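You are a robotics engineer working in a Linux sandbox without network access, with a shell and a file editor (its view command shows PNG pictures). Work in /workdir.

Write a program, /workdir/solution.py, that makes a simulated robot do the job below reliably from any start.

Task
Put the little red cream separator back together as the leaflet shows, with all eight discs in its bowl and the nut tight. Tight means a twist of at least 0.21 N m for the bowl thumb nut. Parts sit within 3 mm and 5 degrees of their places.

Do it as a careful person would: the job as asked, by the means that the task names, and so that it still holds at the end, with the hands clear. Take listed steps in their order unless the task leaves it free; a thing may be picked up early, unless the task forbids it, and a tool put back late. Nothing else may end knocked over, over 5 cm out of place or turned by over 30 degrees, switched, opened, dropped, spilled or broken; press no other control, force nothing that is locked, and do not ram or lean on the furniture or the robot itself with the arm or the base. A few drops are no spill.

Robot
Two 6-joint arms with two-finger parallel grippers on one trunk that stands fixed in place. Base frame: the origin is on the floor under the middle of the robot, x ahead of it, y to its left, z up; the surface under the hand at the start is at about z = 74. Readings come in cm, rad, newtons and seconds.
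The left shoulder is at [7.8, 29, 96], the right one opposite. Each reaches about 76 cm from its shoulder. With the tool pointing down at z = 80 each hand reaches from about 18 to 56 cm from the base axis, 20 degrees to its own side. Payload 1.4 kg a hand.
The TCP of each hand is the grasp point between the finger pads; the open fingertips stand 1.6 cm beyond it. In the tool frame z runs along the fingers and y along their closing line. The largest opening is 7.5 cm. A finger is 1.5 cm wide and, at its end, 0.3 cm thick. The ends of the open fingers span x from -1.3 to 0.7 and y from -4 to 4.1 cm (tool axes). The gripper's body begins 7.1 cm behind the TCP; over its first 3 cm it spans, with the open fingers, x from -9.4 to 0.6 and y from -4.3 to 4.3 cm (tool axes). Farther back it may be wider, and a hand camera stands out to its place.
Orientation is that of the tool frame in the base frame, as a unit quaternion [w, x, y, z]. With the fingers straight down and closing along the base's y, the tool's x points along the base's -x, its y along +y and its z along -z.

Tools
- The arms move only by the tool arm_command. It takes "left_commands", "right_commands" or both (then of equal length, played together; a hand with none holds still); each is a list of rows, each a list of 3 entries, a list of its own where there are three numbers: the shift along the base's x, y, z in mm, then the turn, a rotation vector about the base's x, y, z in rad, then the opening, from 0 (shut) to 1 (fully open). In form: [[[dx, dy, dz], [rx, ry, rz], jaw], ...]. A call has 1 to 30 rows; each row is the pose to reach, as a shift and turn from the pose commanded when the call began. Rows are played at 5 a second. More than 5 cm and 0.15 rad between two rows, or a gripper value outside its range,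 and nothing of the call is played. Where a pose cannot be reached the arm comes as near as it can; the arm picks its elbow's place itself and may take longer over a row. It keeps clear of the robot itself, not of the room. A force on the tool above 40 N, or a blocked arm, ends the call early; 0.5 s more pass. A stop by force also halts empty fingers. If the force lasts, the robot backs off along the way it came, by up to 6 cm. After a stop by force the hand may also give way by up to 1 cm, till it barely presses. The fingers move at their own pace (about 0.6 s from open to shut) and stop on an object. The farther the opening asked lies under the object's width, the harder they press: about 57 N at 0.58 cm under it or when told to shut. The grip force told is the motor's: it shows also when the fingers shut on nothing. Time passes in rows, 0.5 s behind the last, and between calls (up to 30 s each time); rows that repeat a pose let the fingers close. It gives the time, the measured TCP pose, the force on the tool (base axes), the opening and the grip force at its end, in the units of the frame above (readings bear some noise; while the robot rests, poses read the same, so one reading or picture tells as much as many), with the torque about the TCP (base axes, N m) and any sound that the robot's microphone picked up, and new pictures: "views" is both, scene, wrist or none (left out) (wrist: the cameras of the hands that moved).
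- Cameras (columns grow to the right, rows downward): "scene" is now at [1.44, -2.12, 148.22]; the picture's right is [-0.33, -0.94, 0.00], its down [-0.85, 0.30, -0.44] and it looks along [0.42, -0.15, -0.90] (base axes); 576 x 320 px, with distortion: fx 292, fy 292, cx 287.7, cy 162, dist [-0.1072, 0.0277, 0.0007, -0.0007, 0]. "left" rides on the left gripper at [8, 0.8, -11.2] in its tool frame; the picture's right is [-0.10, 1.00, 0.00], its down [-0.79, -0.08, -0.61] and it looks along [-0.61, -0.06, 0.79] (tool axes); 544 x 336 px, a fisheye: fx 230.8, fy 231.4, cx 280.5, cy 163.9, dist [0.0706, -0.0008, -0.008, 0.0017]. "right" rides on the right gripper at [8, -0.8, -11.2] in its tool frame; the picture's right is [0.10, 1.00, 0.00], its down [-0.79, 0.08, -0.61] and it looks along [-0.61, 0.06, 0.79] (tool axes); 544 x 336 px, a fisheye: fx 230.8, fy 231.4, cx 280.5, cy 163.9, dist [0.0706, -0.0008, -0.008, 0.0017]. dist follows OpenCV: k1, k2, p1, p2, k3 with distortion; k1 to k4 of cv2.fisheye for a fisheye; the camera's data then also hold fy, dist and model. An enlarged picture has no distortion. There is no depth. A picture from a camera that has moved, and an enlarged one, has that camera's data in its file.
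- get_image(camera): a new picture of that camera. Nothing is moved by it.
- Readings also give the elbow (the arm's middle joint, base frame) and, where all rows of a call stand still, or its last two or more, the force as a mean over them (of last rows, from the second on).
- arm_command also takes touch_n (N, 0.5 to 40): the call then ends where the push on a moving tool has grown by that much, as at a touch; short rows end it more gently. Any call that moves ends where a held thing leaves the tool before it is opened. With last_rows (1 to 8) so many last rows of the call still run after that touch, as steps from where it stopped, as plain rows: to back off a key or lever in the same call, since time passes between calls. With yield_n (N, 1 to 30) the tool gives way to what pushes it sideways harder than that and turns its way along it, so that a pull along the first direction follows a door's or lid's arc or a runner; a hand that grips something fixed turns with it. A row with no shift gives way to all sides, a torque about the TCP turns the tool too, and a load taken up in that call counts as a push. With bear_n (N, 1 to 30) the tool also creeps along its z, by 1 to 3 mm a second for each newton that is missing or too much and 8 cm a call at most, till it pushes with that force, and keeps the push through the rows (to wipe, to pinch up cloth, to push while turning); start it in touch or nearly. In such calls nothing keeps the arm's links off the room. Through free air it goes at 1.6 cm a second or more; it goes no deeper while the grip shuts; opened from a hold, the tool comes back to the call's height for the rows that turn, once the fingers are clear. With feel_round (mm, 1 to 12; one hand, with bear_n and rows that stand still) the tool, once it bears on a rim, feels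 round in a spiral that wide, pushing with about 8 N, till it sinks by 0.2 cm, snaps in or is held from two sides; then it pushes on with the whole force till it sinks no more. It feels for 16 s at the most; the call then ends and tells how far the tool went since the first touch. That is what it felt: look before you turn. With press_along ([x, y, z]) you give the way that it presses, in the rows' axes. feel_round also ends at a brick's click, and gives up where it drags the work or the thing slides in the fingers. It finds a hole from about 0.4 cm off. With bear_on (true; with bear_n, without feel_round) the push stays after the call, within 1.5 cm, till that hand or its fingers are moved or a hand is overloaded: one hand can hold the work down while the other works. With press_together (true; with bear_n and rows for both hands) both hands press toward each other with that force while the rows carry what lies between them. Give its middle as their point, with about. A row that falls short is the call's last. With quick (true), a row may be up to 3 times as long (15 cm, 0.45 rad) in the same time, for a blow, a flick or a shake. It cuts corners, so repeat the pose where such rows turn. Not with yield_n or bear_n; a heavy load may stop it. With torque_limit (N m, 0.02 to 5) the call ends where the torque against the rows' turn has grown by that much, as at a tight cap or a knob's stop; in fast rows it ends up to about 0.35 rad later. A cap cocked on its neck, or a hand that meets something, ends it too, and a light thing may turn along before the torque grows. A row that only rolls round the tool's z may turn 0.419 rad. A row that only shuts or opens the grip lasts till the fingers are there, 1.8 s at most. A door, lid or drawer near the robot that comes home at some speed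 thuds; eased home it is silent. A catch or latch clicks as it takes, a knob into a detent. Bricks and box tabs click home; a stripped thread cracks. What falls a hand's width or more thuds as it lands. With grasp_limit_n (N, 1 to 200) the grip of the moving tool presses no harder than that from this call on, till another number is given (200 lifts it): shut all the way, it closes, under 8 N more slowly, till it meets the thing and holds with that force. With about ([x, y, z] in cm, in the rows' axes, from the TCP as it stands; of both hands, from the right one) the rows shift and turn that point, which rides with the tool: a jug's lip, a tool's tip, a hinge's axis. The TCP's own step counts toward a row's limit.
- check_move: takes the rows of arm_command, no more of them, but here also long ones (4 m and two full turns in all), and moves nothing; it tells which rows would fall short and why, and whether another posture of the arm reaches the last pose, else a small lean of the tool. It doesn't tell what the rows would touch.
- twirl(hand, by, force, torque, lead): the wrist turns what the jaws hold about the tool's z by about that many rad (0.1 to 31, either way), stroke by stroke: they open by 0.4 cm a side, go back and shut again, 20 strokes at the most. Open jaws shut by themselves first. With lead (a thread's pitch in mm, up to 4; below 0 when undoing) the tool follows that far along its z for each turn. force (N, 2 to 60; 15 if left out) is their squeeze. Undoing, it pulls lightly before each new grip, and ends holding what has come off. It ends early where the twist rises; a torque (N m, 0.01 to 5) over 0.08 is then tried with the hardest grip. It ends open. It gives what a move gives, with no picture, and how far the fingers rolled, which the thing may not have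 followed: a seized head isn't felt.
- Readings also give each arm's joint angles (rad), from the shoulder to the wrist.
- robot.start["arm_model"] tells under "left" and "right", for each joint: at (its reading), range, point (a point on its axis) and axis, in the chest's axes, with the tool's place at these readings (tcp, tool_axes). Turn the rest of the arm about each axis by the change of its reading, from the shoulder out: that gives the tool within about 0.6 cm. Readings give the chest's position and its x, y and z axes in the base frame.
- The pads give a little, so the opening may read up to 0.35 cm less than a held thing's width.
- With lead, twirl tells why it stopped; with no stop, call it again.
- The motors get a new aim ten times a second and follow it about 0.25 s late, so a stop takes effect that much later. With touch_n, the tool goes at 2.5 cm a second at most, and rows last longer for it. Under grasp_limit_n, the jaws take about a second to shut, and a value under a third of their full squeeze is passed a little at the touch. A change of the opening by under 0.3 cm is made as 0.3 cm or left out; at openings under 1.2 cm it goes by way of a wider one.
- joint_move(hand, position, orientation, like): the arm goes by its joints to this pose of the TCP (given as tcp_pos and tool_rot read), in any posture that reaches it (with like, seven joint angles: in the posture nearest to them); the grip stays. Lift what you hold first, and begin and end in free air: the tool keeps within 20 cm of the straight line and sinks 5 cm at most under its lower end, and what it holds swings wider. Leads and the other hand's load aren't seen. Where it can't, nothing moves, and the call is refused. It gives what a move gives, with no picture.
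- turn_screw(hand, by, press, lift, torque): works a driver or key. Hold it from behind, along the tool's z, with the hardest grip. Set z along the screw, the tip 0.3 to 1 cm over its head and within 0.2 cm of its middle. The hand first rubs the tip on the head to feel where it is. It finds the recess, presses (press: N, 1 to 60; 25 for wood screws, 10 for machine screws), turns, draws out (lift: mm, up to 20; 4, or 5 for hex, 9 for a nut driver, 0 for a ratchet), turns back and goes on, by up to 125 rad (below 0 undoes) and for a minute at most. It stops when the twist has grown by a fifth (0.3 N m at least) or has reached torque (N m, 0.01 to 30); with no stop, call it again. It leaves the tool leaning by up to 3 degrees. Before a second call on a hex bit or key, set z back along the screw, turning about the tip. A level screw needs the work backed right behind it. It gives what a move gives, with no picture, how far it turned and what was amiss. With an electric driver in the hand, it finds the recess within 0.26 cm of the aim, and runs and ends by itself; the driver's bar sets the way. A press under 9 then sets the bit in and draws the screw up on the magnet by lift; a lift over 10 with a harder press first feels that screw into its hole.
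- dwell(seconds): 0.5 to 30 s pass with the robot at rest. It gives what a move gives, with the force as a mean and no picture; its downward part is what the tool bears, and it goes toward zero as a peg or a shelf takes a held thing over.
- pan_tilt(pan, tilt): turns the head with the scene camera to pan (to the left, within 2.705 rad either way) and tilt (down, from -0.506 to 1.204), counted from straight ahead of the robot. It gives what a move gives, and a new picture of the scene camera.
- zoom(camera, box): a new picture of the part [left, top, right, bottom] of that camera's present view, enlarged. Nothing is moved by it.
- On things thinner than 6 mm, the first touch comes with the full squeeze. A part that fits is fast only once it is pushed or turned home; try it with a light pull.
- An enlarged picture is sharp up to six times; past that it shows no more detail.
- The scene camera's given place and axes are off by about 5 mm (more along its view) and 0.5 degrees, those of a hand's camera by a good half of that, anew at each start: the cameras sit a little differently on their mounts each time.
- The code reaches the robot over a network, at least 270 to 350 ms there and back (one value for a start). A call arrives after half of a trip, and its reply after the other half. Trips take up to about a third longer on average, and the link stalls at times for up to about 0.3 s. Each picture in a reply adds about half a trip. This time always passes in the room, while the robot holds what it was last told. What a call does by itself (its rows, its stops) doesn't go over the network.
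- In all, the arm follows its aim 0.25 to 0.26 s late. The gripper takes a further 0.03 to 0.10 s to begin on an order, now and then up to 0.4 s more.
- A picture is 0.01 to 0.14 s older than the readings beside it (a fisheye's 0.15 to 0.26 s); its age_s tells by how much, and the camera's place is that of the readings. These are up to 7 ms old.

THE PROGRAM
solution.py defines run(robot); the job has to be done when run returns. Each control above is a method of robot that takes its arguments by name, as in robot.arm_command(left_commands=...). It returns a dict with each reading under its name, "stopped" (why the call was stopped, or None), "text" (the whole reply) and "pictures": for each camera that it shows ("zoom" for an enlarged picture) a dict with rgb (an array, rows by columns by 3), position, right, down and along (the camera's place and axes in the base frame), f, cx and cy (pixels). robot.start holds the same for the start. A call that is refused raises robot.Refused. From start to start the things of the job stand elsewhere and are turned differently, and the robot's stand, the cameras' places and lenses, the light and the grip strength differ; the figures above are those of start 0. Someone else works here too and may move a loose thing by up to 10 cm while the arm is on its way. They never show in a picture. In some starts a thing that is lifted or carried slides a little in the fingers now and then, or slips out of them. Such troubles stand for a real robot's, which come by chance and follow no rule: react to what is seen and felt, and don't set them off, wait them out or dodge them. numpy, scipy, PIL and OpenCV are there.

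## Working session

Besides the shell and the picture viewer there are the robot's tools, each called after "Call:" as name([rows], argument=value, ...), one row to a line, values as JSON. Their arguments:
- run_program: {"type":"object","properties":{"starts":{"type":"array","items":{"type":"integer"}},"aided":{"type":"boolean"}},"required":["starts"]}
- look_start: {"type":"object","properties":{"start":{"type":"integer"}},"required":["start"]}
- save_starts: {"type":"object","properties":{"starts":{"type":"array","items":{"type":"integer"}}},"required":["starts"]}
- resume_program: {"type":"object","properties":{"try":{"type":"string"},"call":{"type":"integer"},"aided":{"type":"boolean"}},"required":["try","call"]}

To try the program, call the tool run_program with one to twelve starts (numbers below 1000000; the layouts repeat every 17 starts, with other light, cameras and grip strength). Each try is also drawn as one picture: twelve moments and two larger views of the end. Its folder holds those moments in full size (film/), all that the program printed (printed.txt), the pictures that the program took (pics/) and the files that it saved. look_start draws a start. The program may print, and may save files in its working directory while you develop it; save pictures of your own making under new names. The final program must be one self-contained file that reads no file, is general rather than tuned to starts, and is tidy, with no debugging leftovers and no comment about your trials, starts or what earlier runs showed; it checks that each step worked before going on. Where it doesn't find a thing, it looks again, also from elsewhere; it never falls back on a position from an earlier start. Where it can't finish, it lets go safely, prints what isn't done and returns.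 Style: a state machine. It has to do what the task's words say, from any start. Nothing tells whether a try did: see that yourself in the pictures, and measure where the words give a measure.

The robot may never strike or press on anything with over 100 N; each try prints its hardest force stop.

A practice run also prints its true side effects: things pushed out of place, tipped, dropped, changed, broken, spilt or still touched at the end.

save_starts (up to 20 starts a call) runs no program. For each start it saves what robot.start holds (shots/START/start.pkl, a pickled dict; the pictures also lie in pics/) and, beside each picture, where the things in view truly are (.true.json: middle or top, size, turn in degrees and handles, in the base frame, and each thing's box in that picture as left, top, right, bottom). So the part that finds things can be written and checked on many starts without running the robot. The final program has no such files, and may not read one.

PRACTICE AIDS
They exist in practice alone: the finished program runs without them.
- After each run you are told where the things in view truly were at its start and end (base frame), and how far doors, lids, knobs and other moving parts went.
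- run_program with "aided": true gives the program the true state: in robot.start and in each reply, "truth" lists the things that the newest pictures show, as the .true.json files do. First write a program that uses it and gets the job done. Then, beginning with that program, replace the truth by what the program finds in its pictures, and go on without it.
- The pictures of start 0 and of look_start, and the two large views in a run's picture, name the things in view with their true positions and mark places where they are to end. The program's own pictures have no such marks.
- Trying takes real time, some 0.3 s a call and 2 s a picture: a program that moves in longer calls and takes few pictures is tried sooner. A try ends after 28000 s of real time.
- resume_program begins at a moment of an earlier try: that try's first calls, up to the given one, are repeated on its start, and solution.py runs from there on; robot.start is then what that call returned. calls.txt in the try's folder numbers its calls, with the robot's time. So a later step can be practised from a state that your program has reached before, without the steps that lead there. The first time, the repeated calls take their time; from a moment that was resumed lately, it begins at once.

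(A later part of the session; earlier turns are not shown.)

```bash
cd /workdir; cat dev/src/a_geometry.py dev/src/c_parts.py
```

```text
"""Puts the little cream separator together as its leaflet shows.

All parts are solids of revolution.  Their outlines are fitted to the edges in the pictures: the
scene camera maps the table, and the hand cameras calibrate the arms, measure each part before it
is gripped, while it is held and after it is seated.  Lengths are in cm, poses are 4 x 4 matrices
in the base frame.
"""
import contextlib
import itertools
from dataclasses import dataclass, replace

import cv2
import numpy as np
from scipy.spatial import ConvexHull
from scipy.spatial.transform import Rotation

DEG = np.pi / 180
UP = np.array([0.0, 0.0, 1.0])


# ---------------------------------------------------------------- rigid motions

def pose(position=(0, 0, 0), rotation=np.eye(3)):
    T = np.zeros(np.broadcast_shapes(np.shape(position)[:-1], np.shape(rotation)[:-2]) + (4, 4))
    T[..., :3, :3], T[..., :3, 3], T[..., 3, 3] = rotation, position, 1
    return T


def turn(vector):
    return Rotation.from_rotvec(vector).as_matrix()


def rotation_vector(R):
    return Rotation.from_matrix(R).as_rotvec()


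def orthonormal(axes):
    """The rotation whose columns come nearest to the three axes."""
    u, _, v = np.linalg.svd(np.array(axes, float).T)
    return u @ v


def inverse(T):
    return np.linalg.inv(T)


def apply(T, points):
    return np.asarray(points) @ T[:3, :3].T + T[:3, 3]


def apply_all(poses, points):
    """Each of an array of poses applied to all the points."""
    return points @ poses[:, :3, :3].transpose(0, 2, 1) + poses[:, None, :3, 3]


def raised(T, height):
    """The pose moved straight up."""
    return pose(UP * height) @ T


def spin(angle):
    return pose(rotation=turn(np.multiply.outer(angle, UP)))


def motion(twist, pivot):
    """The rigid motion that turns about the pivot by twist[3:] and then shifts by twist[:3]."""
    R = turn(twist[3:])
    return pose(pivot + twist[:3] - pivot @ R.T, R)


def twist_of(D, pivot):
    return np.r_[apply(D, pivot) - pivot, rotation_vector(D[:3, :3])]


def twist_to(T, goal):
    """Shift and turn that lead from one pose to another."""
    return twist_of(goal @ inverse(T), T[:3, 3])


def sizes(twist):
    """The level shift, the upright shift and the turn of a twist."""
    return np.array([np.linalg.norm(twist[:2]), abs(twist[2]), np.linalg.norm(twist[3:])])


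def level_distance(a, b):
    return np.linalg.norm((a - b)[..., :2], axis=-1)


def unit(v):
    return v / (np.linalg.norm(v, axis=-1, keepdims=True) + 1e-12)


def wrap(angle):
    return (angle + np.pi) % (2 * np.pi) - np.pi


def swing(a, b):
    """The smallest rotation that takes direction a to direction b."""
    axis = np.cross(a, b)
    return turn(unit(axis) * np.arctan2(np.linalg.norm(axis), a @ b))


def angle_between(a, b):
    return np.arctan2(np.linalg.norm(np.cross(a, b)), a @ b)


def yaw_of(T):
    return np.arctan2(T[1, 0] - T[0, 1], T[0, 0] + T[1, 1])


def carried(offset):
    """Turns a twist about one point into the same twist about the point at this offset from it."""
    matrix = np.eye(6)
    matrix[:3, 3:] = np.cross(np.eye(3), offset).T
    return matrix


def spread(shift, angle, axes=None):
    """Covariance of a twist from its standard deviations, given along the axes."""
    sigma = np.r_[np.broadcast_to(shift, 3), np.broadcast_to(angle, 3)]
    frame = np.kron(np.eye(2), np.eye(3) if axes is None else axes)
    return frame @ np.diag(sigma ** 2) @ frame.T


# ---------------------------------------------------------------- shapes

class Lathe:
    """A solid of revolution about z.  Its profile runs counter-clockwise in the (r, z) plane."""

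    def __init__(self, profile, smooth=()):
        self.start = np.array(profile, float)
        self.end = np.roll(self.start, -1, 0)
        self.length = np.linalg.norm(self.end - self.start, axis=1)
        self.along = unit(self.end - self.start)
        self.normal = self.along[:, ::-1] * [1, -1]
        self.radius, self.height = self.start.max(0)
        self.middle = UP * self.height / 2
        corners = unit(self.normal + np.roll(self.normal, 1, 0))
        circles = []
        for i, (corner, outward) in enumerate(zip(self.start, corners)):
            if corner[0] > 0 and i not in smooth:
                count = int(np.clip(corner[0] * 24, 24, 96))
                angles = (np.arange(count) + 0.5) * 2 * np.pi / count
                circles.append((self.revolve(corner, angles), self.revolve((1, 0), angles + np.pi / 2),
                                self.revolve(outward, angles)))
        self.circles = [np.concatenate(column) for column in zip(*circles)]

    @staticmethod
    def revolve(rz, angle):
        r, z = np.asarray(rz, float).T
        return np.stack(np.broadcast_arrays(r * np.cos(angle), r * np.sin(angle), z), -1)

    def outline(self, eye):
        """Points and tangents of the creases and silhouettes that are seen from the eye."""
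        pieces = [self.circles]
        distance, azimuth = np.hypot(eye[0], eye[1]) + 1e-9, np.arctan2(eye[1], eye[0])
        for start, along, normal, length in zip(self.start, self.along, self.normal, self.length):
            if normal[0] < 0.05 or length < 0.25:
                continue
            cosine = (normal[0] * start[0] + normal[1] * (start[1] - eye[2])) / (normal[0] * distance)
            if abs(cosine) < 0.98:
                count = int(length / 0.2)
                rz = start + np.outer((np.arange(count) + 0.5) * length / count, along)
                for side in (-1, 1):
                    angles = np.full(count, azimuth + side * np.arccos(cosine))
                    pieces.append([self.revolve(v, angles) for v in (rz, along, normal)])
        points, tangents, outward = [np.concatenate(column) for column in zip(*pieces)]
        seen = ~self.hides(points + 0.012 * outward, eye)
        return points[seen], tangents[seen]

    def surface(self, eye):
        """Points spread evenly over the faces that are seen from the eye."""
        area = np.cumsum(self.length * (self.start[:, 0] + self.end[:, 0]))
        k = np.arange(240)
        face = np.searchsorted(area, (k + 0.5) / len(k) * area[-1])
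        rz = self.start[face] + (self.end - self.start)[face] * (0.25 + 0.5 * (k * 0.7549 % 1))[:, None]
        points = self.revolve(rz + 0.012 * self.normal[face], k * 2.39996)
        return points[~self.hides(points, eye)]

    def hides(self, points, eye):
        """Tells for each point whether the solid lies between it and the eye."""
        ray = eye - points
        z, dz = points[:, 2:], ray[:, 2:] + 1e-9
        pp, pd, dd = [(a[:, :2] * b[:, :2]).sum(1, keepdims=True)
                      for a, b in ((points, points), (points, ray), (ray, ray))]
        low, high = np.minimum(self.start, self.end), np.maximum(self.start, self.end)
        flat = low[:, 1] == high[:, 1]
        t = (low[flat, 1] - z) / dz
        r2 = pp + 2 * t * pd + t * t * dd
        hit = ((t > 0) & (t < 1) & (r2 >= low[flat, 0] ** 2) & (r2 <= high[flat, 0] ** 2)).any(1)
        cone = ~flat & (high[:, 0] > 0)
        slope = self.along[cone, 0] / self.along[cone, 1]
        r, dr = self.start[cone, 0] + slope * (z - self.start[cone, 1]), slope * dz
        a, b = dd - dr * dr + 1e-12, pd - r * dr
        square = b * b - a * (pp - r * r)
        root = np.sqrt(np.maximum(square, 0))
        for t in ((root - b) / a, (-root - b) / a):
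            level = z + t * dz
            hit |= ((square > 0) & (t > 0) & (t < 1) & (level >= low[cone, 1]) & (level <= high[cone, 1])).any(1)
        return hit

    def distance(self, points):
        """Distance of the points from the solid, negative inside; only a lower bound where it is large."""
        rz = np.stack([np.hypot(points[..., 0], points[..., 1]), points[..., 2]], -1)
        distance = np.maximum(rz[..., 0] - self.radius, np.abs(rz[..., 1] - self.height / 2) - self.height / 2)
        near = distance < 6
        faces = self.start[:, 0] + self.end[:, 0] > 0
        way, along, length = rz[near][:, None] - self.start[faces], self.along[faces], self.length[faces]
        gaps = np.linalg.norm(way - np.clip((way * along).sum(2), 0, length)[..., None] * along, axis=2)
        level = (way[..., 1] > 0) != (way[..., 1] > length * along[:, 1])
        crossings = level & ((way * self.normal[faces]).sum(2) * along[:, 1] < 0)
        distance[near] = gaps.min(1) * (1 - 2 * (crossings.sum(1) % 2))
        return distance


class Wire:
    """Straight edges that hide nothing."""

    def __init__(self, corners, step=0.6):
        points, tangents = [], []
        for a, b in zip(np.array(corners[:-1], float), np.array(corners[1:], float)):
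            count = max(1, int(np.linalg.norm(b - a) / step))
            points.append(a + np.outer((np.arange(count) + 0.5) / count, b - a))
            tangents.append(np.tile(unit(b - a), (count, 1)))
        self.points, self.tangents = np.concatenate(points), np.concatenate(tangents)

    def outline(self, eye):
        return self.points, self.tangents

    def hides(self, points, eye):
        return np.zeros(len(points), bool)

    def distance(self, points):
        return np.full(points.shape[:-1], np.inf)


class Block:
    """A convex solid without an outline."""

    def __init__(self, corners, margin=0.0):
        self.planes = ConvexHull(corners).equations - [0, 0, 0, margin]

    def hides(self, points, eye):
        height = points @ self.planes[:, :3].T + self.planes[:, 3]
        rate = (eye - points) @ self.planes[:, :3].T + 1e-12
        t = -height / rate
        return np.where(rate < 0, t, 0).max(1).clip(0) < np.where(rate > 0, t, 1).min(1).clip(None, 1)

    def distance(self, points):
        return (points @ self.planes[:, :3].T + self.planes[:, 3]).max(-1)


class Body:
    """Shapes that are fixed to each other, at a pose."""

    def __init__(self, pieces, T):
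        self.pieces, self.T = pieces, T

    @property
    def position(self):
        return self.T[:3, 3]

    @property
    def axis(self):
        return self.T[:3, 2]

    @property
    def top(self):
        return self.points()[:, 2].max()

    def points(self):
        """Points round the body's creases."""
        return np.concatenate([apply(frame, shape.circles[0][::5]) for shape, frame, _ in self.placed()
                               if isinstance(shape, Lathe)])

    @property
    def middle(self):
        shape, offset = self.pieces[0]
        return apply(self.T @ offset, shape.middle)

    def placed(self):
        for shape, offset in self.pieces:
            frame = self.T @ offset
            yield shape, frame, inverse(frame)

    def outline(self, eye):
        points, tangents = [], []
        for k, (shape, frame, back) in enumerate(self.placed()):
            p, t = shape.outline(apply(back, eye))
            p, t = apply(frame, p), t @ frame[:3, :3].T
            seen = ~Body(self.pieces[:k] + self.pieces[k + 1:], self.T).hides(p, eye)
            points.append(p[seen])
            tangents.append(t[seen])
        return np.concatenate(points), np.concatenate(tangents)

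    def surface(self, eye):
        shape, frame, back = next(self.placed())
        return apply(frame, shape.surface(apply(back, eye)))

    def hides(self, points, eye):
        hit = np.zeros(len(points), bool)
        for shape, _, back in self.placed():
            local, origin = apply(back, points), apply(back, eye)
            near = np.ones(len(points), bool)
            if isinstance(shape, Lathe):
                miss = np.linalg.norm(np.cross(shape.middle - origin, unit(local - origin)), axis=1)
                near = miss < np.hypot(shape.radius, shape.height / 2)
            if near.any():
                hit[near] |= shape.hides(local[near], origin)
        return hit

    def distance(self, points):
        return np.min([shape.distance(apply(back, points)) for shape, _, back in self.placed()], 0)

    def distance_from_above(self, points):
        """Like distance, but the space under the body's widest level counts as taken."""
        rim = self.points()
        reach = level_distance(rim, self.position)
        return self.distance(np.maximum(points, [-np.inf, -np.inf, rim[reach > reach.max() - 0.3, 2].mean()]))


def solid(shape):
    return [(shape, np.eye(4))]


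# ---------------------------------------------------------------- the parts

TABLE, MAT = 74.0, 74.9


def rod(radius, top, bottom=0.0):
    return Lathe([(0, bottom), (radius, bottom), (radius, top), (0, top)])


def stand_pieces():
    """The stand with its label, which is on the +x side."""
    body = Lathe([(0, 0), (6.78, 0), (6.78, 1.2), (5.6, 2), (5.2, 6), (5.2, 9), (4.6, 9), (4.6, 6), (1.1, 6),
                  (1.1, 6.4), (0.48, 6.4), (0.48, 7.55), (0.3, 7.8), (0, 7.8)], smooth=(3, 4, 7))
    arc = np.linspace(-32.2, 32.2, 13) * DEG
    lower, upper = Lathe.revolve((5.58, 2.81), arc), Lathe.revolve((5.34, 5.22), -arc)
    return solid(body) + solid(Wire([*lower, *upper, lower[0]], 0.25))


def spout_pieces(height):
    """A spout with its tube along +x."""
    body = Lathe([(4.2, 0), (4.5, 0), (4.5, 0.7), (5.2, 0.7), (5.2, height - 0.05), (4.6, height), (4.6, 1.0),
                  (4.3, 1.0), (3.6, height - 1.2), (3.4, height - 1.2)], smooth=(1, 2, 6, 7))
    tube = Lathe([(0, 0), (0.94, 0), (0.8, 6.1), (0, 6.1)], smooth=(1,))
    return solid(body) + [(tube, pose((5.15, 0, 1.92), turn([0, 96.5 * DEG, 0])))]


def cone_pieces(top):
    return solid(Lathe([(0.75, 0.97), (2.3, 0), (2.42, 0), (2.42, 0.22), (1.1, 1.2)]
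                       + [(1.1, top)] * (top > 1.2) + [(0.75, top)], smooth=(0, 1)))


PEG = solid(Lathe([(0, 0), (1.5, 0), (1.5, 1.2), (0.62, 1.2), (0.62, 2.7), (0.3, 3.0), (0, 3.0)]))
BARS = [(rod(0.38, 6.95), pose((3.47, side * 1.77, 0.62), turn([0, -90 * DEG, 0]))) for side in (-1, 1)]
SOCKET = solid(rod(1.4, 3.5))

COLOURS = {
    "red": lambda r, g, b: r > 1.7 * np.maximum(g, b),
    "blue": lambda r, g, b: b > 1.35 * r,
    "yellow": lambda r, g, b: (g > 1.55 * b) & (r < 1.6 * g),
    "white": lambda r, g, b: (g > 110) & (r < 1.3 * b) & (b < 1.15 * r),
    "steel": lambda r, g, b: (r < 1.4 * b) & (b < 1.3 * r) & (g > 30),
    "black": lambda r, g, b: np.maximum(r, g) < 75,
}


@dataclass(eq=False)
class Kind:
    name: str
    pieces: list
    colour: str
    rest: float = 0.0       # height over the mat at which its holder bears it
    holder: list = None
    count: int = 1

    @property
    def shape(self):
        return self.pieces[0][0]

    @property
    def turns(self):
        """How far a turn about its axis is open to a fit: only a tube or a label shows it."""
        return (3 if len(self.pieces) > 1 else 0.01) * DEG


STAND = Kind("stand", stand_pieces(), "red")
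BASE = Kind("bowl base", solid(Lathe(
    [(0, 0), (1.4, 0), (1.4, 1.8), (3.1, 1.8), (3.1, 2.4), (2.53, 2.4), (2.4, 2.8), (1.1, 2.8), (1.1, 3.7),
     (0.7, 3.7), (0.7, 9.58), (0.55, 9.77), (0, 9.77)])), "steel")
RING = Kind("bowl ring", solid(Lathe([(2.56, 0), (2.94, 0), (2.93, 0.35), (2.57, 0.35)])), "black", 1.0, BARS)
DISC = Kind("cone disc", cone_pieces(1.2), "steel", 1.2, PEG, 8)
DIVIDER = Kind("dividing disc", cone_pieces(2.2), "white", 1.2, PEG)
HOOD = Kind("bowl hood", solid(Lathe(
    [(0.73, 5.2), (2.65, 3.8), (2.65, 0), (2.95, 0), (2.95, 4), (1.6, 5.2), (1.6, 6), (0.73, 6)],
    smooth=(0, 1))), "steel")
NUT = Kind("thumb nut", solid(Lathe([(0.72, 0), (1.54, 0), (1.54, 1.1), (1.45, 1.2), (0.72, 1.2)], smooth=(3,))), "yellow")
SKIM_SPOUT = Kind("skim milk spout", spout_pieces(5.2), "blue")
CREAM_SPOUT = Kind("cream spout", spout_pieces(4.2), "yellow")
CHAMBER = Kind("float chamber", solid(Lathe(
    [(0, 0), (4.5, 0), (4.5, 0.7), (5.2, 0.7), (5.2, 4.24), (4.57, 4.3), (4.57, 0.9), (3.2, 0.9), (3.2, 2.31),
     (2.97, 2.45), (2.95, 0.9), (0, 0.9)], smooth=(1, 2, 6, 7))), "white")
FLOAT = Kind("float", solid(Lathe(
    [(0, 0), (2.55, 0), (2.76, 0.12), (2.76, 0.87), (2.61, 1.05), (0.69, 1.02), (0.69, 2.1), (0.61, 2.28), (0, 2.28)],
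    smooth=(1, 3, 6))), "red")
TANK = Kind("tank", solid(Lathe(
    [(0, 0), (4.5, 0), (4.5, 0.7), (5.22, 0.7), (7.0, 3.6), (7.16, 8.55), (6.69, 8.55), (6.6, 3.8), (4.96, 0.9),
     (1.1, 0.9), (1.1, 3.3), (0.8, 3.3), (0.55, 2.8), (0.55, 0.9), (0, 0.9)], smooth=(1, 2, 4, 7, 9, 12, 13))), "steel")
PLUG = Kind("plug", solid(Lathe(
    [(0, 0), (0.49, 0), (0.49, 8.05), (1.07, 8.05), (1.07, 9.4), (0.87, 9.6), (0, 9.6)], smooth=(5,))),
    "black", 0.5, SOCKET)
KINDS = [STAND, SKIM_SPOUT, CREAM_SPOUT, TANK, CHAMBER, BASE, DIVIDER, DISC, HOOD, RING, FLOAT, PLUG, NUT]


# ---------------------------------------------------------------- the leaflet

@dataclass
class Grip:
    height: float           # of the contact on the part
    depth: float            # of the fingertips under the contact
    width: float            # of what the fingers close on
    opening: float          # while they come and go
    force: float
    wall: float = 0.0       # radius of the wall that is pinched; 0 for a grip across the middle
    tilt: float = 12.0      # how far the tool best leans (degrees)


GRIPS = {
    BASE: Grip(7.4, 1.3, 1.4, 3.6, 40),
    RING: Grip(0.17, 0.5, 5.9, 6.9, 18),
    DISC: Grip(0.11, 0.7, 4.84, 6.2, 15),
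    DIVIDER: Grip(0.11, 0.7, 4.84, 6.2, 15),
    HOOD: Grip(2.9, 1.3, 5.9, 7.5, 25),
    NUT: Grip(0.75, 0.5, 3.0, 4.3, 25, tilt=0),
    SKIM_SPOUT: Grip(4.2, 0.5, 0.6, 1.45, 40, wall=4.9),
    CREAM_SPOUT: Grip(3.2, 0.5, 0.6, 1.45, 40, wall=4.9),
    CHAMBER: Grip(3.2, 0.5, 0.6, 1.8, 40, wall=4.9),
    FLOAT: Grip(1.8, 0.5, 1.36, 2.8, 15, tilt=20),
    TANK: Grip(7.4, 1.3, 0.47, 2.4, 55, wall=6.92, tilt=35),
    PLUG: Grip(8.75, 1.0, 2.14, 3.8, 30, tilt=35),
}


@dataclass
class Step:
    kind: Kind
    on: Kind                # the part that guides it
    height: float           # of its seat over that part's foot
    mouth: float            # height over the seat at which it lands if it is out of line
    floor: float = None     # where the fingertips reach under the part: how low they may come over the seat
    bearing: float = None   # direction of a spout's tube, from the stand's front
    play: float = 0.25      # how far it may seem to be over or under its seat
    lean: float = 4.0       # and how many degrees it may seem to lean there


STEPS = [
    Step(BASE, STAND, 6.4, 1.4),
    Step(RING, BASE, 2.4, 0.7, floor=0.1, play=0.14, lean=2.0),
    *[Step(DISC, BASE, 2.9 + 0.388 * k, 6.2 - 0.388 * k, floor=0.3) for k in range(8)],
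    Step(DIVIDER, BASE, 6.0, 3.1, floor=0.3),
    Step(HOOD, BASE, 2.8, 3.4),
    Step(NUT, BASE, 9.7, 0.3, play=0.3),
    Step(SKIM_SPOUT, STAND, 8.3, 0.7, bearing=-60 * DEG),
    Step(CREAM_SPOUT, SKIM_SPOUT, 4.5, 0.7, bearing=60 * DEG),
    Step(CHAMBER, CREAM_SPOUT, 3.5, 0.7),
    Step(FLOAT, CHAMBER, 1.3, 1.1),
    Step(TANK, CHAMBER, 3.6, 0.7),
    Step(PLUG, TANK, 0.9, 2.4),
]
THREAD = 0.9        # how far the nut runs down from the top of the thread
TIGHT = 0.33        # N m; well over what is asked, as the joints' friction blurs the reading


# ---------------------------------------------------------------- the gripper, in the tool frame

# The fingers' y counts outward from the pad.
FINGERTIP = np.array([(0.59, 1.18, -2.32), (0.55, 0.75, -1.19), (0.58, 0.27, 1.38), (0.52, 0.2, 1.58), (0.48, 0, 1.51),
                      (-0.51, 0, 1.46), (-1.49, 0, 0.46), (-2.38, 0, -0.58)])
FINGER_ROOT = np.array([(0.8, 0, -5.7), (0.8, 2.6, -5.7), (-9.3, 0, -5.7), (-9.3, 2.0, -5.7)])
PALM = np.array(list(itertools.product((-9.4, 0.8), (-6, 6), (-5.7, -17))))


def pad_contact(depth, tilt):
    """The middle of the level line across the pads that lies this far over their lowest corner."""
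    corner, *far_edge = FINGERTIP[4:] + [0, 0, 0.04]
    up, forward = -np.array([np.sin(tilt), 0, np.cos(tilt)]), np.array([-np.cos(tilt), 0, np.sin(tilt)])
    edge = np.array([corner, *far_edge]) - corner
    return corner + depth * up + forward * (np.interp(depth, edge @ up, edge @ forward) - depth * np.tan(tilt)) / 2


def both_fingers(points, opening):
    return [(points + [0, opening / 2, 0]) * [1, side, 1] for side in (-1, 1)]


def gripper_body(tool, opening, palm=True):
    corners = both_fingers(np.vstack([FINGERTIP, FINGER_ROOT]), opening) + [PALM] * palm
    return Body([(Block(points, 0.08), np.eye(4)) for points in corners], tool)


def finger_points(opening):
    """Points along the edges of the fingers."""
    tips = [(0.5, 0, 1.55), (0.5, 0.3, 1.55), (-0.5, 0, 1.5), (-0.5, 0.3, 1.5)]
    shares = np.array([0, 0.12, 0.25, 0.4, 0.55, 0.7, 0.85, 1])[:, None, None]
    return np.concatenate(both_fingers((tips + shares * (FINGER_ROOT - tips)).reshape(-1, 3), opening))


def hand_balls(camera):
    """Centres and radii of balls that fill the gripper's body and its camera."""
    palm = [(x, y, -7.8, 1.5) for x in np.linspace(-8.2, -0.4, 4) for y in np.linspace(-4.8, 4.8, 5)]
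    motor = [(-4.4, 0, z, 3.4) for z in (-11, -14, -17)]
    housing = camera[:3, 3] - 1.3 * camera[:3, 2]
    strut = [(*point, 0.8) for point in np.linspace((0, 0, -13), housing, 4)[:-1]]
    return np.array(palm + motor + strut + [(*housing, 2.0)])
```

```bash
cd /workdir; cat dev/src/e_world.py dev/src/f_plan.py
```

```text
# ---------------------------------------------------------------- the things on the table

GOOD_FIT = 0.42     # share of an outline that has to lie on edges


class Part(Body):
    """A part with its estimated pose."""

    def __init__(self, kind, T):
        super().__init__(kind.pieces, T)
        self.kind = kind
        self.holder = None
        self.seated = False

    def correct(self, step):
        self.T = motion(step, self.position) @ self.T
        if self.holder:
            self.holder.T[:2, 3] = self.position[:2]

    def rates(self, pivot):
        return {self: carried(pivot - self.position)}


class World:
    """Where the parts are, kept up to date from pictures."""

    def __init__(self, robot):
        self.belief = Belief()
        self.head = Head(robot, self.belief)
        self.arms = [Arm(robot, side, self.belief) for side in ("left", "right")]
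        self.parts, self.fixtures = [], []
        self.bracing = {}       # the arm that holds the bowl still, with its tool pose

    def of_kind(self, kind):
        return [part for part in self.parts if part.kind is kind]

    @property
    def stand(self):
        return self.of_kind(STAND)[0]

    @property
    def tower(self):
        return [part for part in self.parts if part.seated]

    @property
    def rim(self):
        """The topmost of the tower's wide parts."""
        return [part for part in self.tower if part.kind.shape.radius > 5][-1]

    def on_tower(self, part):
        return level_distance(part.position, self.stand.position) < 3

    def put_in_holder(self, part):
        part.holder = Body(part.kind.holder, pose((*part.position[:2], MAT)) @ spin(yaw_of(self.stand.T)))

    def take_out(self, part):
        """The part is no longer where the map has it; its holder stays."""
        self.parts.remove(part)
        if part.holder:
            self.fixtures.append(part.holder)
        part.holder = None

    def put_down(self, part):
        """The part is back at about the place where it was taken."""
        for holder in self.holders_at(part.position):
            self.fixtures.remove(holder)
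            part.holder = holder
        self.parts.append(part)
        self.belief.loosen(part, self.resting_spread(part, True))

    def bodies(self, without=()):
        holders = [part.holder for part in self.parts if part.holder]
        return [body for body in self.parts + holders + self.fixtures if body not in without]

    def screens(self, picture, subjects):
        """What may hide the subjects in the picture."""
        def cone(body):
            way = body.middle - picture.eye
            return way, np.linalg.norm(body.points() - body.middle, axis=1).max() / np.linalg.norm(way)

        cones = [cone(subject) for subject in subjects]
        screens = [body for body in self.bodies(subjects) for way, size in [cone(body)]
                   if any(angle_between(way, other) < size + other_size for other, other_size in cones)]
        hands = [arm for arm in self.arms if arm is picture.source or arm in self.bracing]
        return screens + [gripper_body(arm.tool, arm.width) for arm in hands]

    def seen_rates(self, picture, part, pivot):
        """How errors make the part seem displaced in the picture."""
        rates = {member: -block for member, block in picture.source.camera_rates(pivot).items()}
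        return {**rates, **(part.rates(pivot) if part else {})}

    @staticmethod
    def fit_noise(picture, pivot):
        way = pivot - picture.eye
        distance = np.linalg.norm(way)
        return spread(np.array([0.001, 0.001, 0.003]) * distance, 0.3 * DEG, swing(UP, way))

    def take_in(self, picture, rates, prior, fit):
        self.belief.update(rates, prior, fit)
        picture.T = picture.source.camera

    def fit(self, picture, part, others=(), tries=2):
        """Fits a part to the picture.  Returns the rates and the prior that go with the fit, too."""
        pivot = part.middle
        rates = self.seen_rates(picture, part, pivot)
        prior = self.belief.uncertainty(rates) + self.fit_noise(picture, pivot)
        return rates, prior, match(picture, [part], self.screens(picture, [part]) + list(others), pivot, prior, tries)

    def observe(self, picture, part, others=(), tries=2):
        """Fits a part to the picture and learns from it if the fit is good."""
        rates, prior, fit = self.fit(picture, part, others, tries)
        if fit.support > GOOD_FIT:
            self.take_in(picture, rates, prior, fit)
        return fit

    def in_view(self, picture, count):
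        """The parts that show best in the picture."""
        parts = [part for part in self.parts if picture.shows(picture.project(part.middle), 15)
                 and (part.middle - picture.eye) @ picture.T[:3, 2] > 3]
        parts.sort(key=lambda part: np.linalg.norm(part.middle - picture.eye) / np.sqrt(part.kind.shape.radius))
        return parts[:count]

    def locate_camera(self, picture):
        """Finds a camera's pose from all the parts that it shows.  Returns whether that worked."""
        parts = self.in_view(picture, 9)
        if not parts:
            return False
        pivot = np.mean([part.middle for part in parts], 0)
        rates = self.seen_rates(picture, None, pivot)
        noise = spread(0.3, 0.7 * DEG)
        prior = self.belief.uncertainty({**rates, **self.stand.rates(pivot)}) + noise
        fit = match(picture, parts, self.screens(picture, parts), pivot, prior, tries=6)
        if fit.support < 0.3:
            return False
        self.take_in(picture, {**rates, **self.stand.rates(pivot)}, prior, fit)
        return sum(self.observe(picture, part, tries=1).support > GOOD_FIT for part in parts[:6]) >= 2

    # ------------------------------------------------------------ finding parts

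    @staticmethod
    def resting_spread(part, leaning):
        turns = part.kind.turns
        if leaning:
            return spread([0.5, 0.5, 0.5], [7 * DEG, 7 * DEG, turns])
        return spread([0.5, 0.5, 0.1 if part.kind is BASE else 0.03], [0.3 * DEG, 0.3 * DEG, turns])

    @staticmethod
    def turned_right(picture, kind, T):
        """The pose, turned so that a spout's tube or the stand's label lies where the picture has it."""
        if len(kind.pieces) == 1:
            return T
        angles = np.arange(-180, 180, 2) * DEG
        if kind is STAND:
            angles, colour = np.arange(120, 241) * DEG, "red"
            points = Lathe.revolve((5.45, 4), np.linspace(-32, 32, 33) * DEG)
        else:
            colour = kind.colour
            points = np.array([(x, y, 2.5 - x / 9) for x in np.arange(6, 11.1, 0.5) for y in (-0.5, 0, 0.5)])
        poses = T @ spin(angles)
        places = apply_all(poses, points)
        shown = picture.coloured(picture.project(places), colour) != (kind is STAND)
        hidden = Body(solid(kind.shape), T).hides(places.reshape(-1, 3), picture.eye).reshape(shown.shape)
        scores = np.where(hidden, 0.4, shown).mean(1)
        return poses[np.convolve(np.pad(scores, 3, "wrap"), np.ones(7), "valid").argmax()]

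    def may_lie(self, kind, T, leaning):
        """Tells whether the place is free; once a holder has been emptied, no more holders are assumed."""
        if kind.holder and self.fixtures and not leaning and not self.holders_at(T[:3, 3]):
            return False
        return all(level_distance(other.position, T[:3, 3]) > 0.75 * (other.kind.shape.radius + kind.shape.radius)
                   for other in self.parts)

    def holders_at(self, position):
        return [holder for holder in self.fixtures if level_distance(holder.position, position) < 1.5]

    def sightings(self, picture, kind, centre, reach, leaning):
        """Parts of a kind that the picture seems to show round the centre, each with its support."""
        level = centre * [1, 1, 0] + UP * (MAT + (0 if leaning else kind.rest))
        guesses = [pose(level)]
        if leaning:
            guesses += [raised(pose(level, turn(13 * DEG * Lathe.revolve((1, 0), angle))), -0.2)
                        for angle in np.arange(6) * 60 * DEG]
        found = []
        for guess in guesses:
            poses = [T for T in search(picture, kind, guess, reach, kind.count + 1) if self.may_lie(kind, T, leaning)]
            for T in poses[:1] if leaning else poses:
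                part = Part(kind, self.turned_right(picture, kind, T))
                if kind.holder and not leaning:
                    self.put_in_holder(part)
                screens = self.screens(picture, [part]) + ([part.holder] if part.holder else [])
                screens = [body for body in screens if getattr(body, "kind", None) is not kind]
                prior = self.resting_spread(part, leaning) + self.fit_noise(picture, part.middle)
                fit = match(picture, [part], screens, part.middle, prior, tries=int(leaning))
                shown = fit.count / len(part.outline(picture.eye)[0])
                if fit.support > GOOD_FIT and shown > 0.45:
                    part.T = motion(fit.twist, part.middle) @ part.T
                    found.append((fit.support - 0.1 * (1 - shown), part, picture, leaning))
        return found

    def missing(self):
        return [kind for kind in KINDS if len(self.of_kind(kind)) < kind.count]

    def admit(self, sightings):
        """Takes the best sightings of missing parts whose places are free into the map."""
        for _, part, picture, leaning in sorted(sightings, key=lambda sighting: -sighting[0]):
            if part.kind in self.missing() and self.may_lie(part.kind, part.T, leaning):
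                picture.T = picture.source.camera
                if part.holder:
                    self.fixtures = [body for body in self.fixtures if body not in self.holders_at(part.position)]
                if not leaning:
                    part.T = pose((*part.position[:2], MAT + part.kind.rest)) @ spin(yaw_of(part.T))
                self.parts.append(part)
                self.belief.renew(part, self.resting_spread(part, leaning))
                self.observe(picture, part, tries=1)

    def find_in(self, pictures, centre, reach):
        """Looks for all missing parts: first upright, then leaning."""
        for leaning in (False, True):
            self.admit([sighting for kind in self.missing() for picture in pictures
                        for sighting in self.sightings(picture, kind, centre, reach, leaning)])
        return not self.missing()

    def find_tower(self):
        """Looks with the scene camera where the tower has been moved to.  Returns whether it was found."""
        tower, stand, rim = [part for part in self.parts if self.on_tower(part)], self.stand, self.rim
        picture = self.head.look(rim.middle, 60)
        screens = self.bodies(tower)
        prior = spread([0.7, 0.7, 0.2], np.array([0.3, 0.3, 8]) * DEG)
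        best = GOOD_FIT, None
        for T in search(picture, rim.kind, rim.T, (13, 13), 2):
            move = self.turned_right(picture, STAND, T @ inverse(rim.T) @ stand.T @ spin(-yaw_of(stand.T)))
            move = move @ inverse(stand.T)
            pivot = apply(move, stand.position)
            fit = match(picture, displaced(tower, move), screens, pivot, prior)
            best = max(best, (fit.support, motion(fit.twist, pivot) @ move), key=lambda option: option[0])
        if best[1] is None:
            return False
        for part in tower:
            part.T = best[1] @ part.T
        self.belief.renew(stand, spread([0.6, 0.6, 0.2], np.array([0.4, 0.4, 3]) * DEG))
        for part in tower[1:]:
            self.belief.renew(part, spread(0.05, 0.5 * DEG), stand.rates(part.position))
        return True

# ---------------------------------------------------------------- choosing grips and ways

HEADINGS = np.arange(-180, 180, 10) * DEG
TILTS = np.arange(0, 61, 5) * DEG
CRUISE = MAT + 12.5         # nothing loose stands this tall
DECK = (16.5, 86.5)         # front and top of the plate that bears the arms


@dataclass
class Plan:
    cost: float
    arm: Arm
    grip: Grip
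    hold: np.ndarray        # the tool in the part's frame
    target: np.ndarray      # the part where it is put
    contact: np.ndarray     # where the pads touch the part, in the tool frame


def clearance(world, points, radii=0.0, without=()):
    """For each row of points, the least gap between balls round them and the things in the room."""
    front = world.stand.position[0] + 19.5 + 0.2 * (points[..., 2] - TABLE)
    leaflet = np.max([front - points[..., 0], np.abs(points[..., 1] - world.stand.position[1]) - 20,
                      points[..., 2] - 104], 0)
    gaps = (leaflet - radii).min(-1)
    low, high = points.reshape(-1, 3).min(0), points.reshape(-1, 3).max(0)
    for body in world.bodies(without):
        if level_distance(np.clip(body.middle, low, high), body.middle) < 19:
            gaps = np.minimum(gaps, (body.distance_from_above(points) - radii).min(-1))
    return gaps


def robot_clearance(world, arm, points, radii):
    """For each row of points, the least gap between balls round them and the rest of the robot."""
    gaps = [np.maximum(points[..., 0] - DECK[0], points[..., 2] - DECK[1]),
            np.maximum(level_distance(points, arm.turret) - 5.5, points[..., 2] - 101)]
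    for other, tool in world.bracing.items():
        if other is not arm:
            (centres,), other_radii = other.balls(tool[None])
            gaps.append((np.linalg.norm(points[..., None, :] - centres, axis=-1) - other_radii).min(-1) - 0.4)
            gaps.append(gripper_body(tool, GRIPS[HOOD].width, palm=False).distance(points))
    return (np.min(gaps, 0) - radii).min(-1)


def hand_clearance(world, arm, tools, opening, touched=()):
    """Gap round the hand and wrist at each of the tool poses.  The fingers may come near what is touched."""
    centres, radii = arm.balls(tools)
    fingers = apply_all(tools, finger_points(opening))
    return np.min([clearance(world, centres, radii), clearance(world, fingers, without=touched),
                   robot_clearance(world, arm, centres, radii), robot_clearance(world, arm, fingers, 0.0),
                   (centres[..., 2] - radii).min(1) - MAT], 0)


def holds(grip, side):
    """Tool poses in a part's frame: tilts by headings."""
    axes = tool_axes(*[angles.ravel() for angles in np.meshgrid(HEADINGS, TILTS)])
    contacts = np.repeat([pad_contact(grip.depth, tilt) for tilt in TILTS], len(HEADINGS), 0)
    return pose(UP * grip.height + side * grip.wall * axes[:, :, 1], axes) @ pose(-contacts)


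def pose_costs(world, arm, tools, rise, opening, touched):
    """How awkward it is to come down by rise to each of the tool poses; infinite where it can't be done."""
    q, margin = arm.joints_for(tools)
    margin = np.minimum(margin, arm.joints_for(raised(tools, rise))[1])
    costs = np.full(len(tools), np.inf)
    able = margin > 0.03
    if able.any():
        gap = hand_clearance(world, arm, tools[able], opening, touched)
        twisted = q[able, 5] ** 2 + 4 * (q[able, 4] - np.pi / 2) ** 2
        costs[able] = np.where(gap > 0.2, 4 * np.maximum(1 - margin[able] / 0.3, 0) ** 2
                               + 4 * np.maximum(1.3 - gap, 0) ** 2 + 0.6 * twisted, np.inf)
    return costs.reshape(-1, len(HEADINGS))


def grip_for(world, part):
    """The part's grip; a thin part that lies on the table is taken with the very tips."""
    grip = GRIPS[part.kind]
    if grip.depth > grip.height and not part.holder and not world.on_tower(part):
        return replace(grip, depth=grip.height, tilt=0)
    return grip


def pick_rise(part):
    """Height over the grip from which the hand looks at a part, and by which it lifts it."""
    return max(part.kind.shape.height - GRIPS[part.kind].height + 3.0, 4.5 if part.kind is PLUG else 3.5)


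def best_plan(world, arm, part, target, rise, keep_bearing, failed):
    """The best way for the arm to take the part to the target on the tower, or None.

    Grips like those of the plans that have failed count as worse.
    """
    grip = grip_for(world, part)
    touched = [part, part.holder] + world.tower * bool(world.on_tower(part))
    best = None
    for side in (-1, 1) if grip.wall else (1,):
        tools = holds(grip, side)
        picks = pose_costs(world, arm, part.T @ tools, pick_rise(part), grip.opening, touched)
        puts = pose_costs(world, arm, target @ tools, rise, grip.opening, world.tower + [part])
        costs = picks + (puts if keep_bearing else puts.min(1, keepdims=True))
        costs += ((TILTS[:, None] / DEG - grip.tilt) / 15) ** 2
        for plan in failed:
            alike = np.linalg.norm(tools[:, :3, :3] - plan.hold[:3, :3], axis=(1, 2)) < 0.5
            costs += 2.0 * (plan.arm is arm) * alike.reshape(costs.shape)
        if part.kind is RING and part.holder:
            askew = np.abs(np.cos(HEADINGS + yaw_of(part.T) - yaw_of(part.holder.T)))
            costs += np.where(askew < 0.6, 30 * askew ** 2, np.inf)     # the fingers have to close between its bars
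        if len(part.pieces) > 1:
            costs[:, -side * np.sin(HEADINGS) > 0.9] = np.inf
        tilt, heading = np.unravel_index(costs.argmin(), costs.shape)
        if costs[tilt, heading] < (best.cost if best else np.inf):
            turned = 0.0 if keep_bearing else HEADINGS[puts[tilt].argmin()] - HEADINGS[heading]
            best = Plan(costs[tilt, heading], arm, grip, tools[tilt * len(HEADINGS) + heading],
                        target @ spin(turned), pad_contact(grip.depth, TILTS[tilt]))
    return best


def best_stroke(world, arm, nut, touched):
    """The worth and the tool poses, in the nut's frame, of the arm's best clockwise stroke round the nut."""
    grip, best = GRIPS[NUT], (0.0, None)
    tools = holds(grip, 1).reshape(len(TILTS), len(HEADINGS), 4, 4)[TILTS < 40 * DEG]
    costs = pose_costs(world, arm, nut @ tools.reshape(-1, 4, 4), 2.5, grip.opening, touched)
    for tilt, first in zip(*np.nonzero(costs < 6)):
        turns = np.arange(first, first - 19, -1)
        turns = turns[:np.r_[costs[tilt, turns] < 6, False].argmin()]
        worth = (len(turns) - 1) * (1 - 0.08 * costs[tilt, turns].mean()) * np.cos(TILTS[tilt])
        best = max(best, (worth, tools[tilt, turns]), key=lambda option: option[0])
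    return best


def best_brace(world, hood, nut, touched):
    """The arm that holds the hood from the side, its tool pose in the hood's frame, and the arm that turns the nut."""
    best = 0.0, None
    for (arm, turner), (height, tilt) in itertools.product((world.arms, world.arms[::-1]),
                                                           ((1.2, 80), (1.5, 85), (2.4, 88))):
        tools = pose(UP * height, tool_axes(HEADINGS, tilt * DEG)) @ pose((0, 0, -0.85))
        costs, = pose_costs(world, arm, hood.T @ tools, 5.0, FULL_OPENING, [hood])
        if costs.min() < np.inf:
            world.bracing = {arm: hood.T @ tools[costs.argmin()]}
            worth = best_stroke(world, turner, nut, touched)[0] / (1 + 0.06 * costs.min())
            best = max(best, (worth, (arm, tools[costs.argmin()], turner)), key=lambda option: option[0])
            world.bracing = {}
    return best[1]


def route(world, arm, goal, load=None):
    """Legs that go up, across and down to the goal, as low as is safe.  load: a held body, in the tool frame."""
    start = arm.tool
    tips = np.vstack([finger_points(arm.width)] + ([load.points()] if load else []))
    best = -np.inf, None
    for extra in np.arange(0, 25, 3):
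        rises = [np.clip(CRUISE + extra - apply(T, tips)[:, 2].min(), 0, 25) for T in (start, goal)]
        if level_distance(goal[:3, 3], start[:3, 3]) < 2.5:
            rises = [extra, extra]
        rises[1] = max(rises[1], 2.0 if load else 0.0)
        legs = [(raised(start, rises[0]), True, FAST), (raised(goal, rises[1]), False, FAST), (goal, True, BRISK)]
        joints = arm.trajectory(legs)
        tools = arm.calibration.true_poses(np.linspace(joints[:-1], joints[1:], 3)[:2].reshape(-1, 6), 0.0)
        tools = np.concatenate([[start, goal], tools])
        gaps = np.minimum(hand_clearance(world, arm, tools, arm.width), clearance(world, apply_all(tools, tips)))
        away = [level_distance(tools[:, :3, 3], T[:3, 3]) for T in (start, goal)]
        spare = (gaps - np.min([gaps[k] - 0.3 + 0.5 * away[k] for k in (0, 1)], 0).clip(None, 2.5)).min()
        if spare >= 0:
            return legs
        best = max(best, (spare, legs), key=lambda option: option[0])
    return best[1]
```

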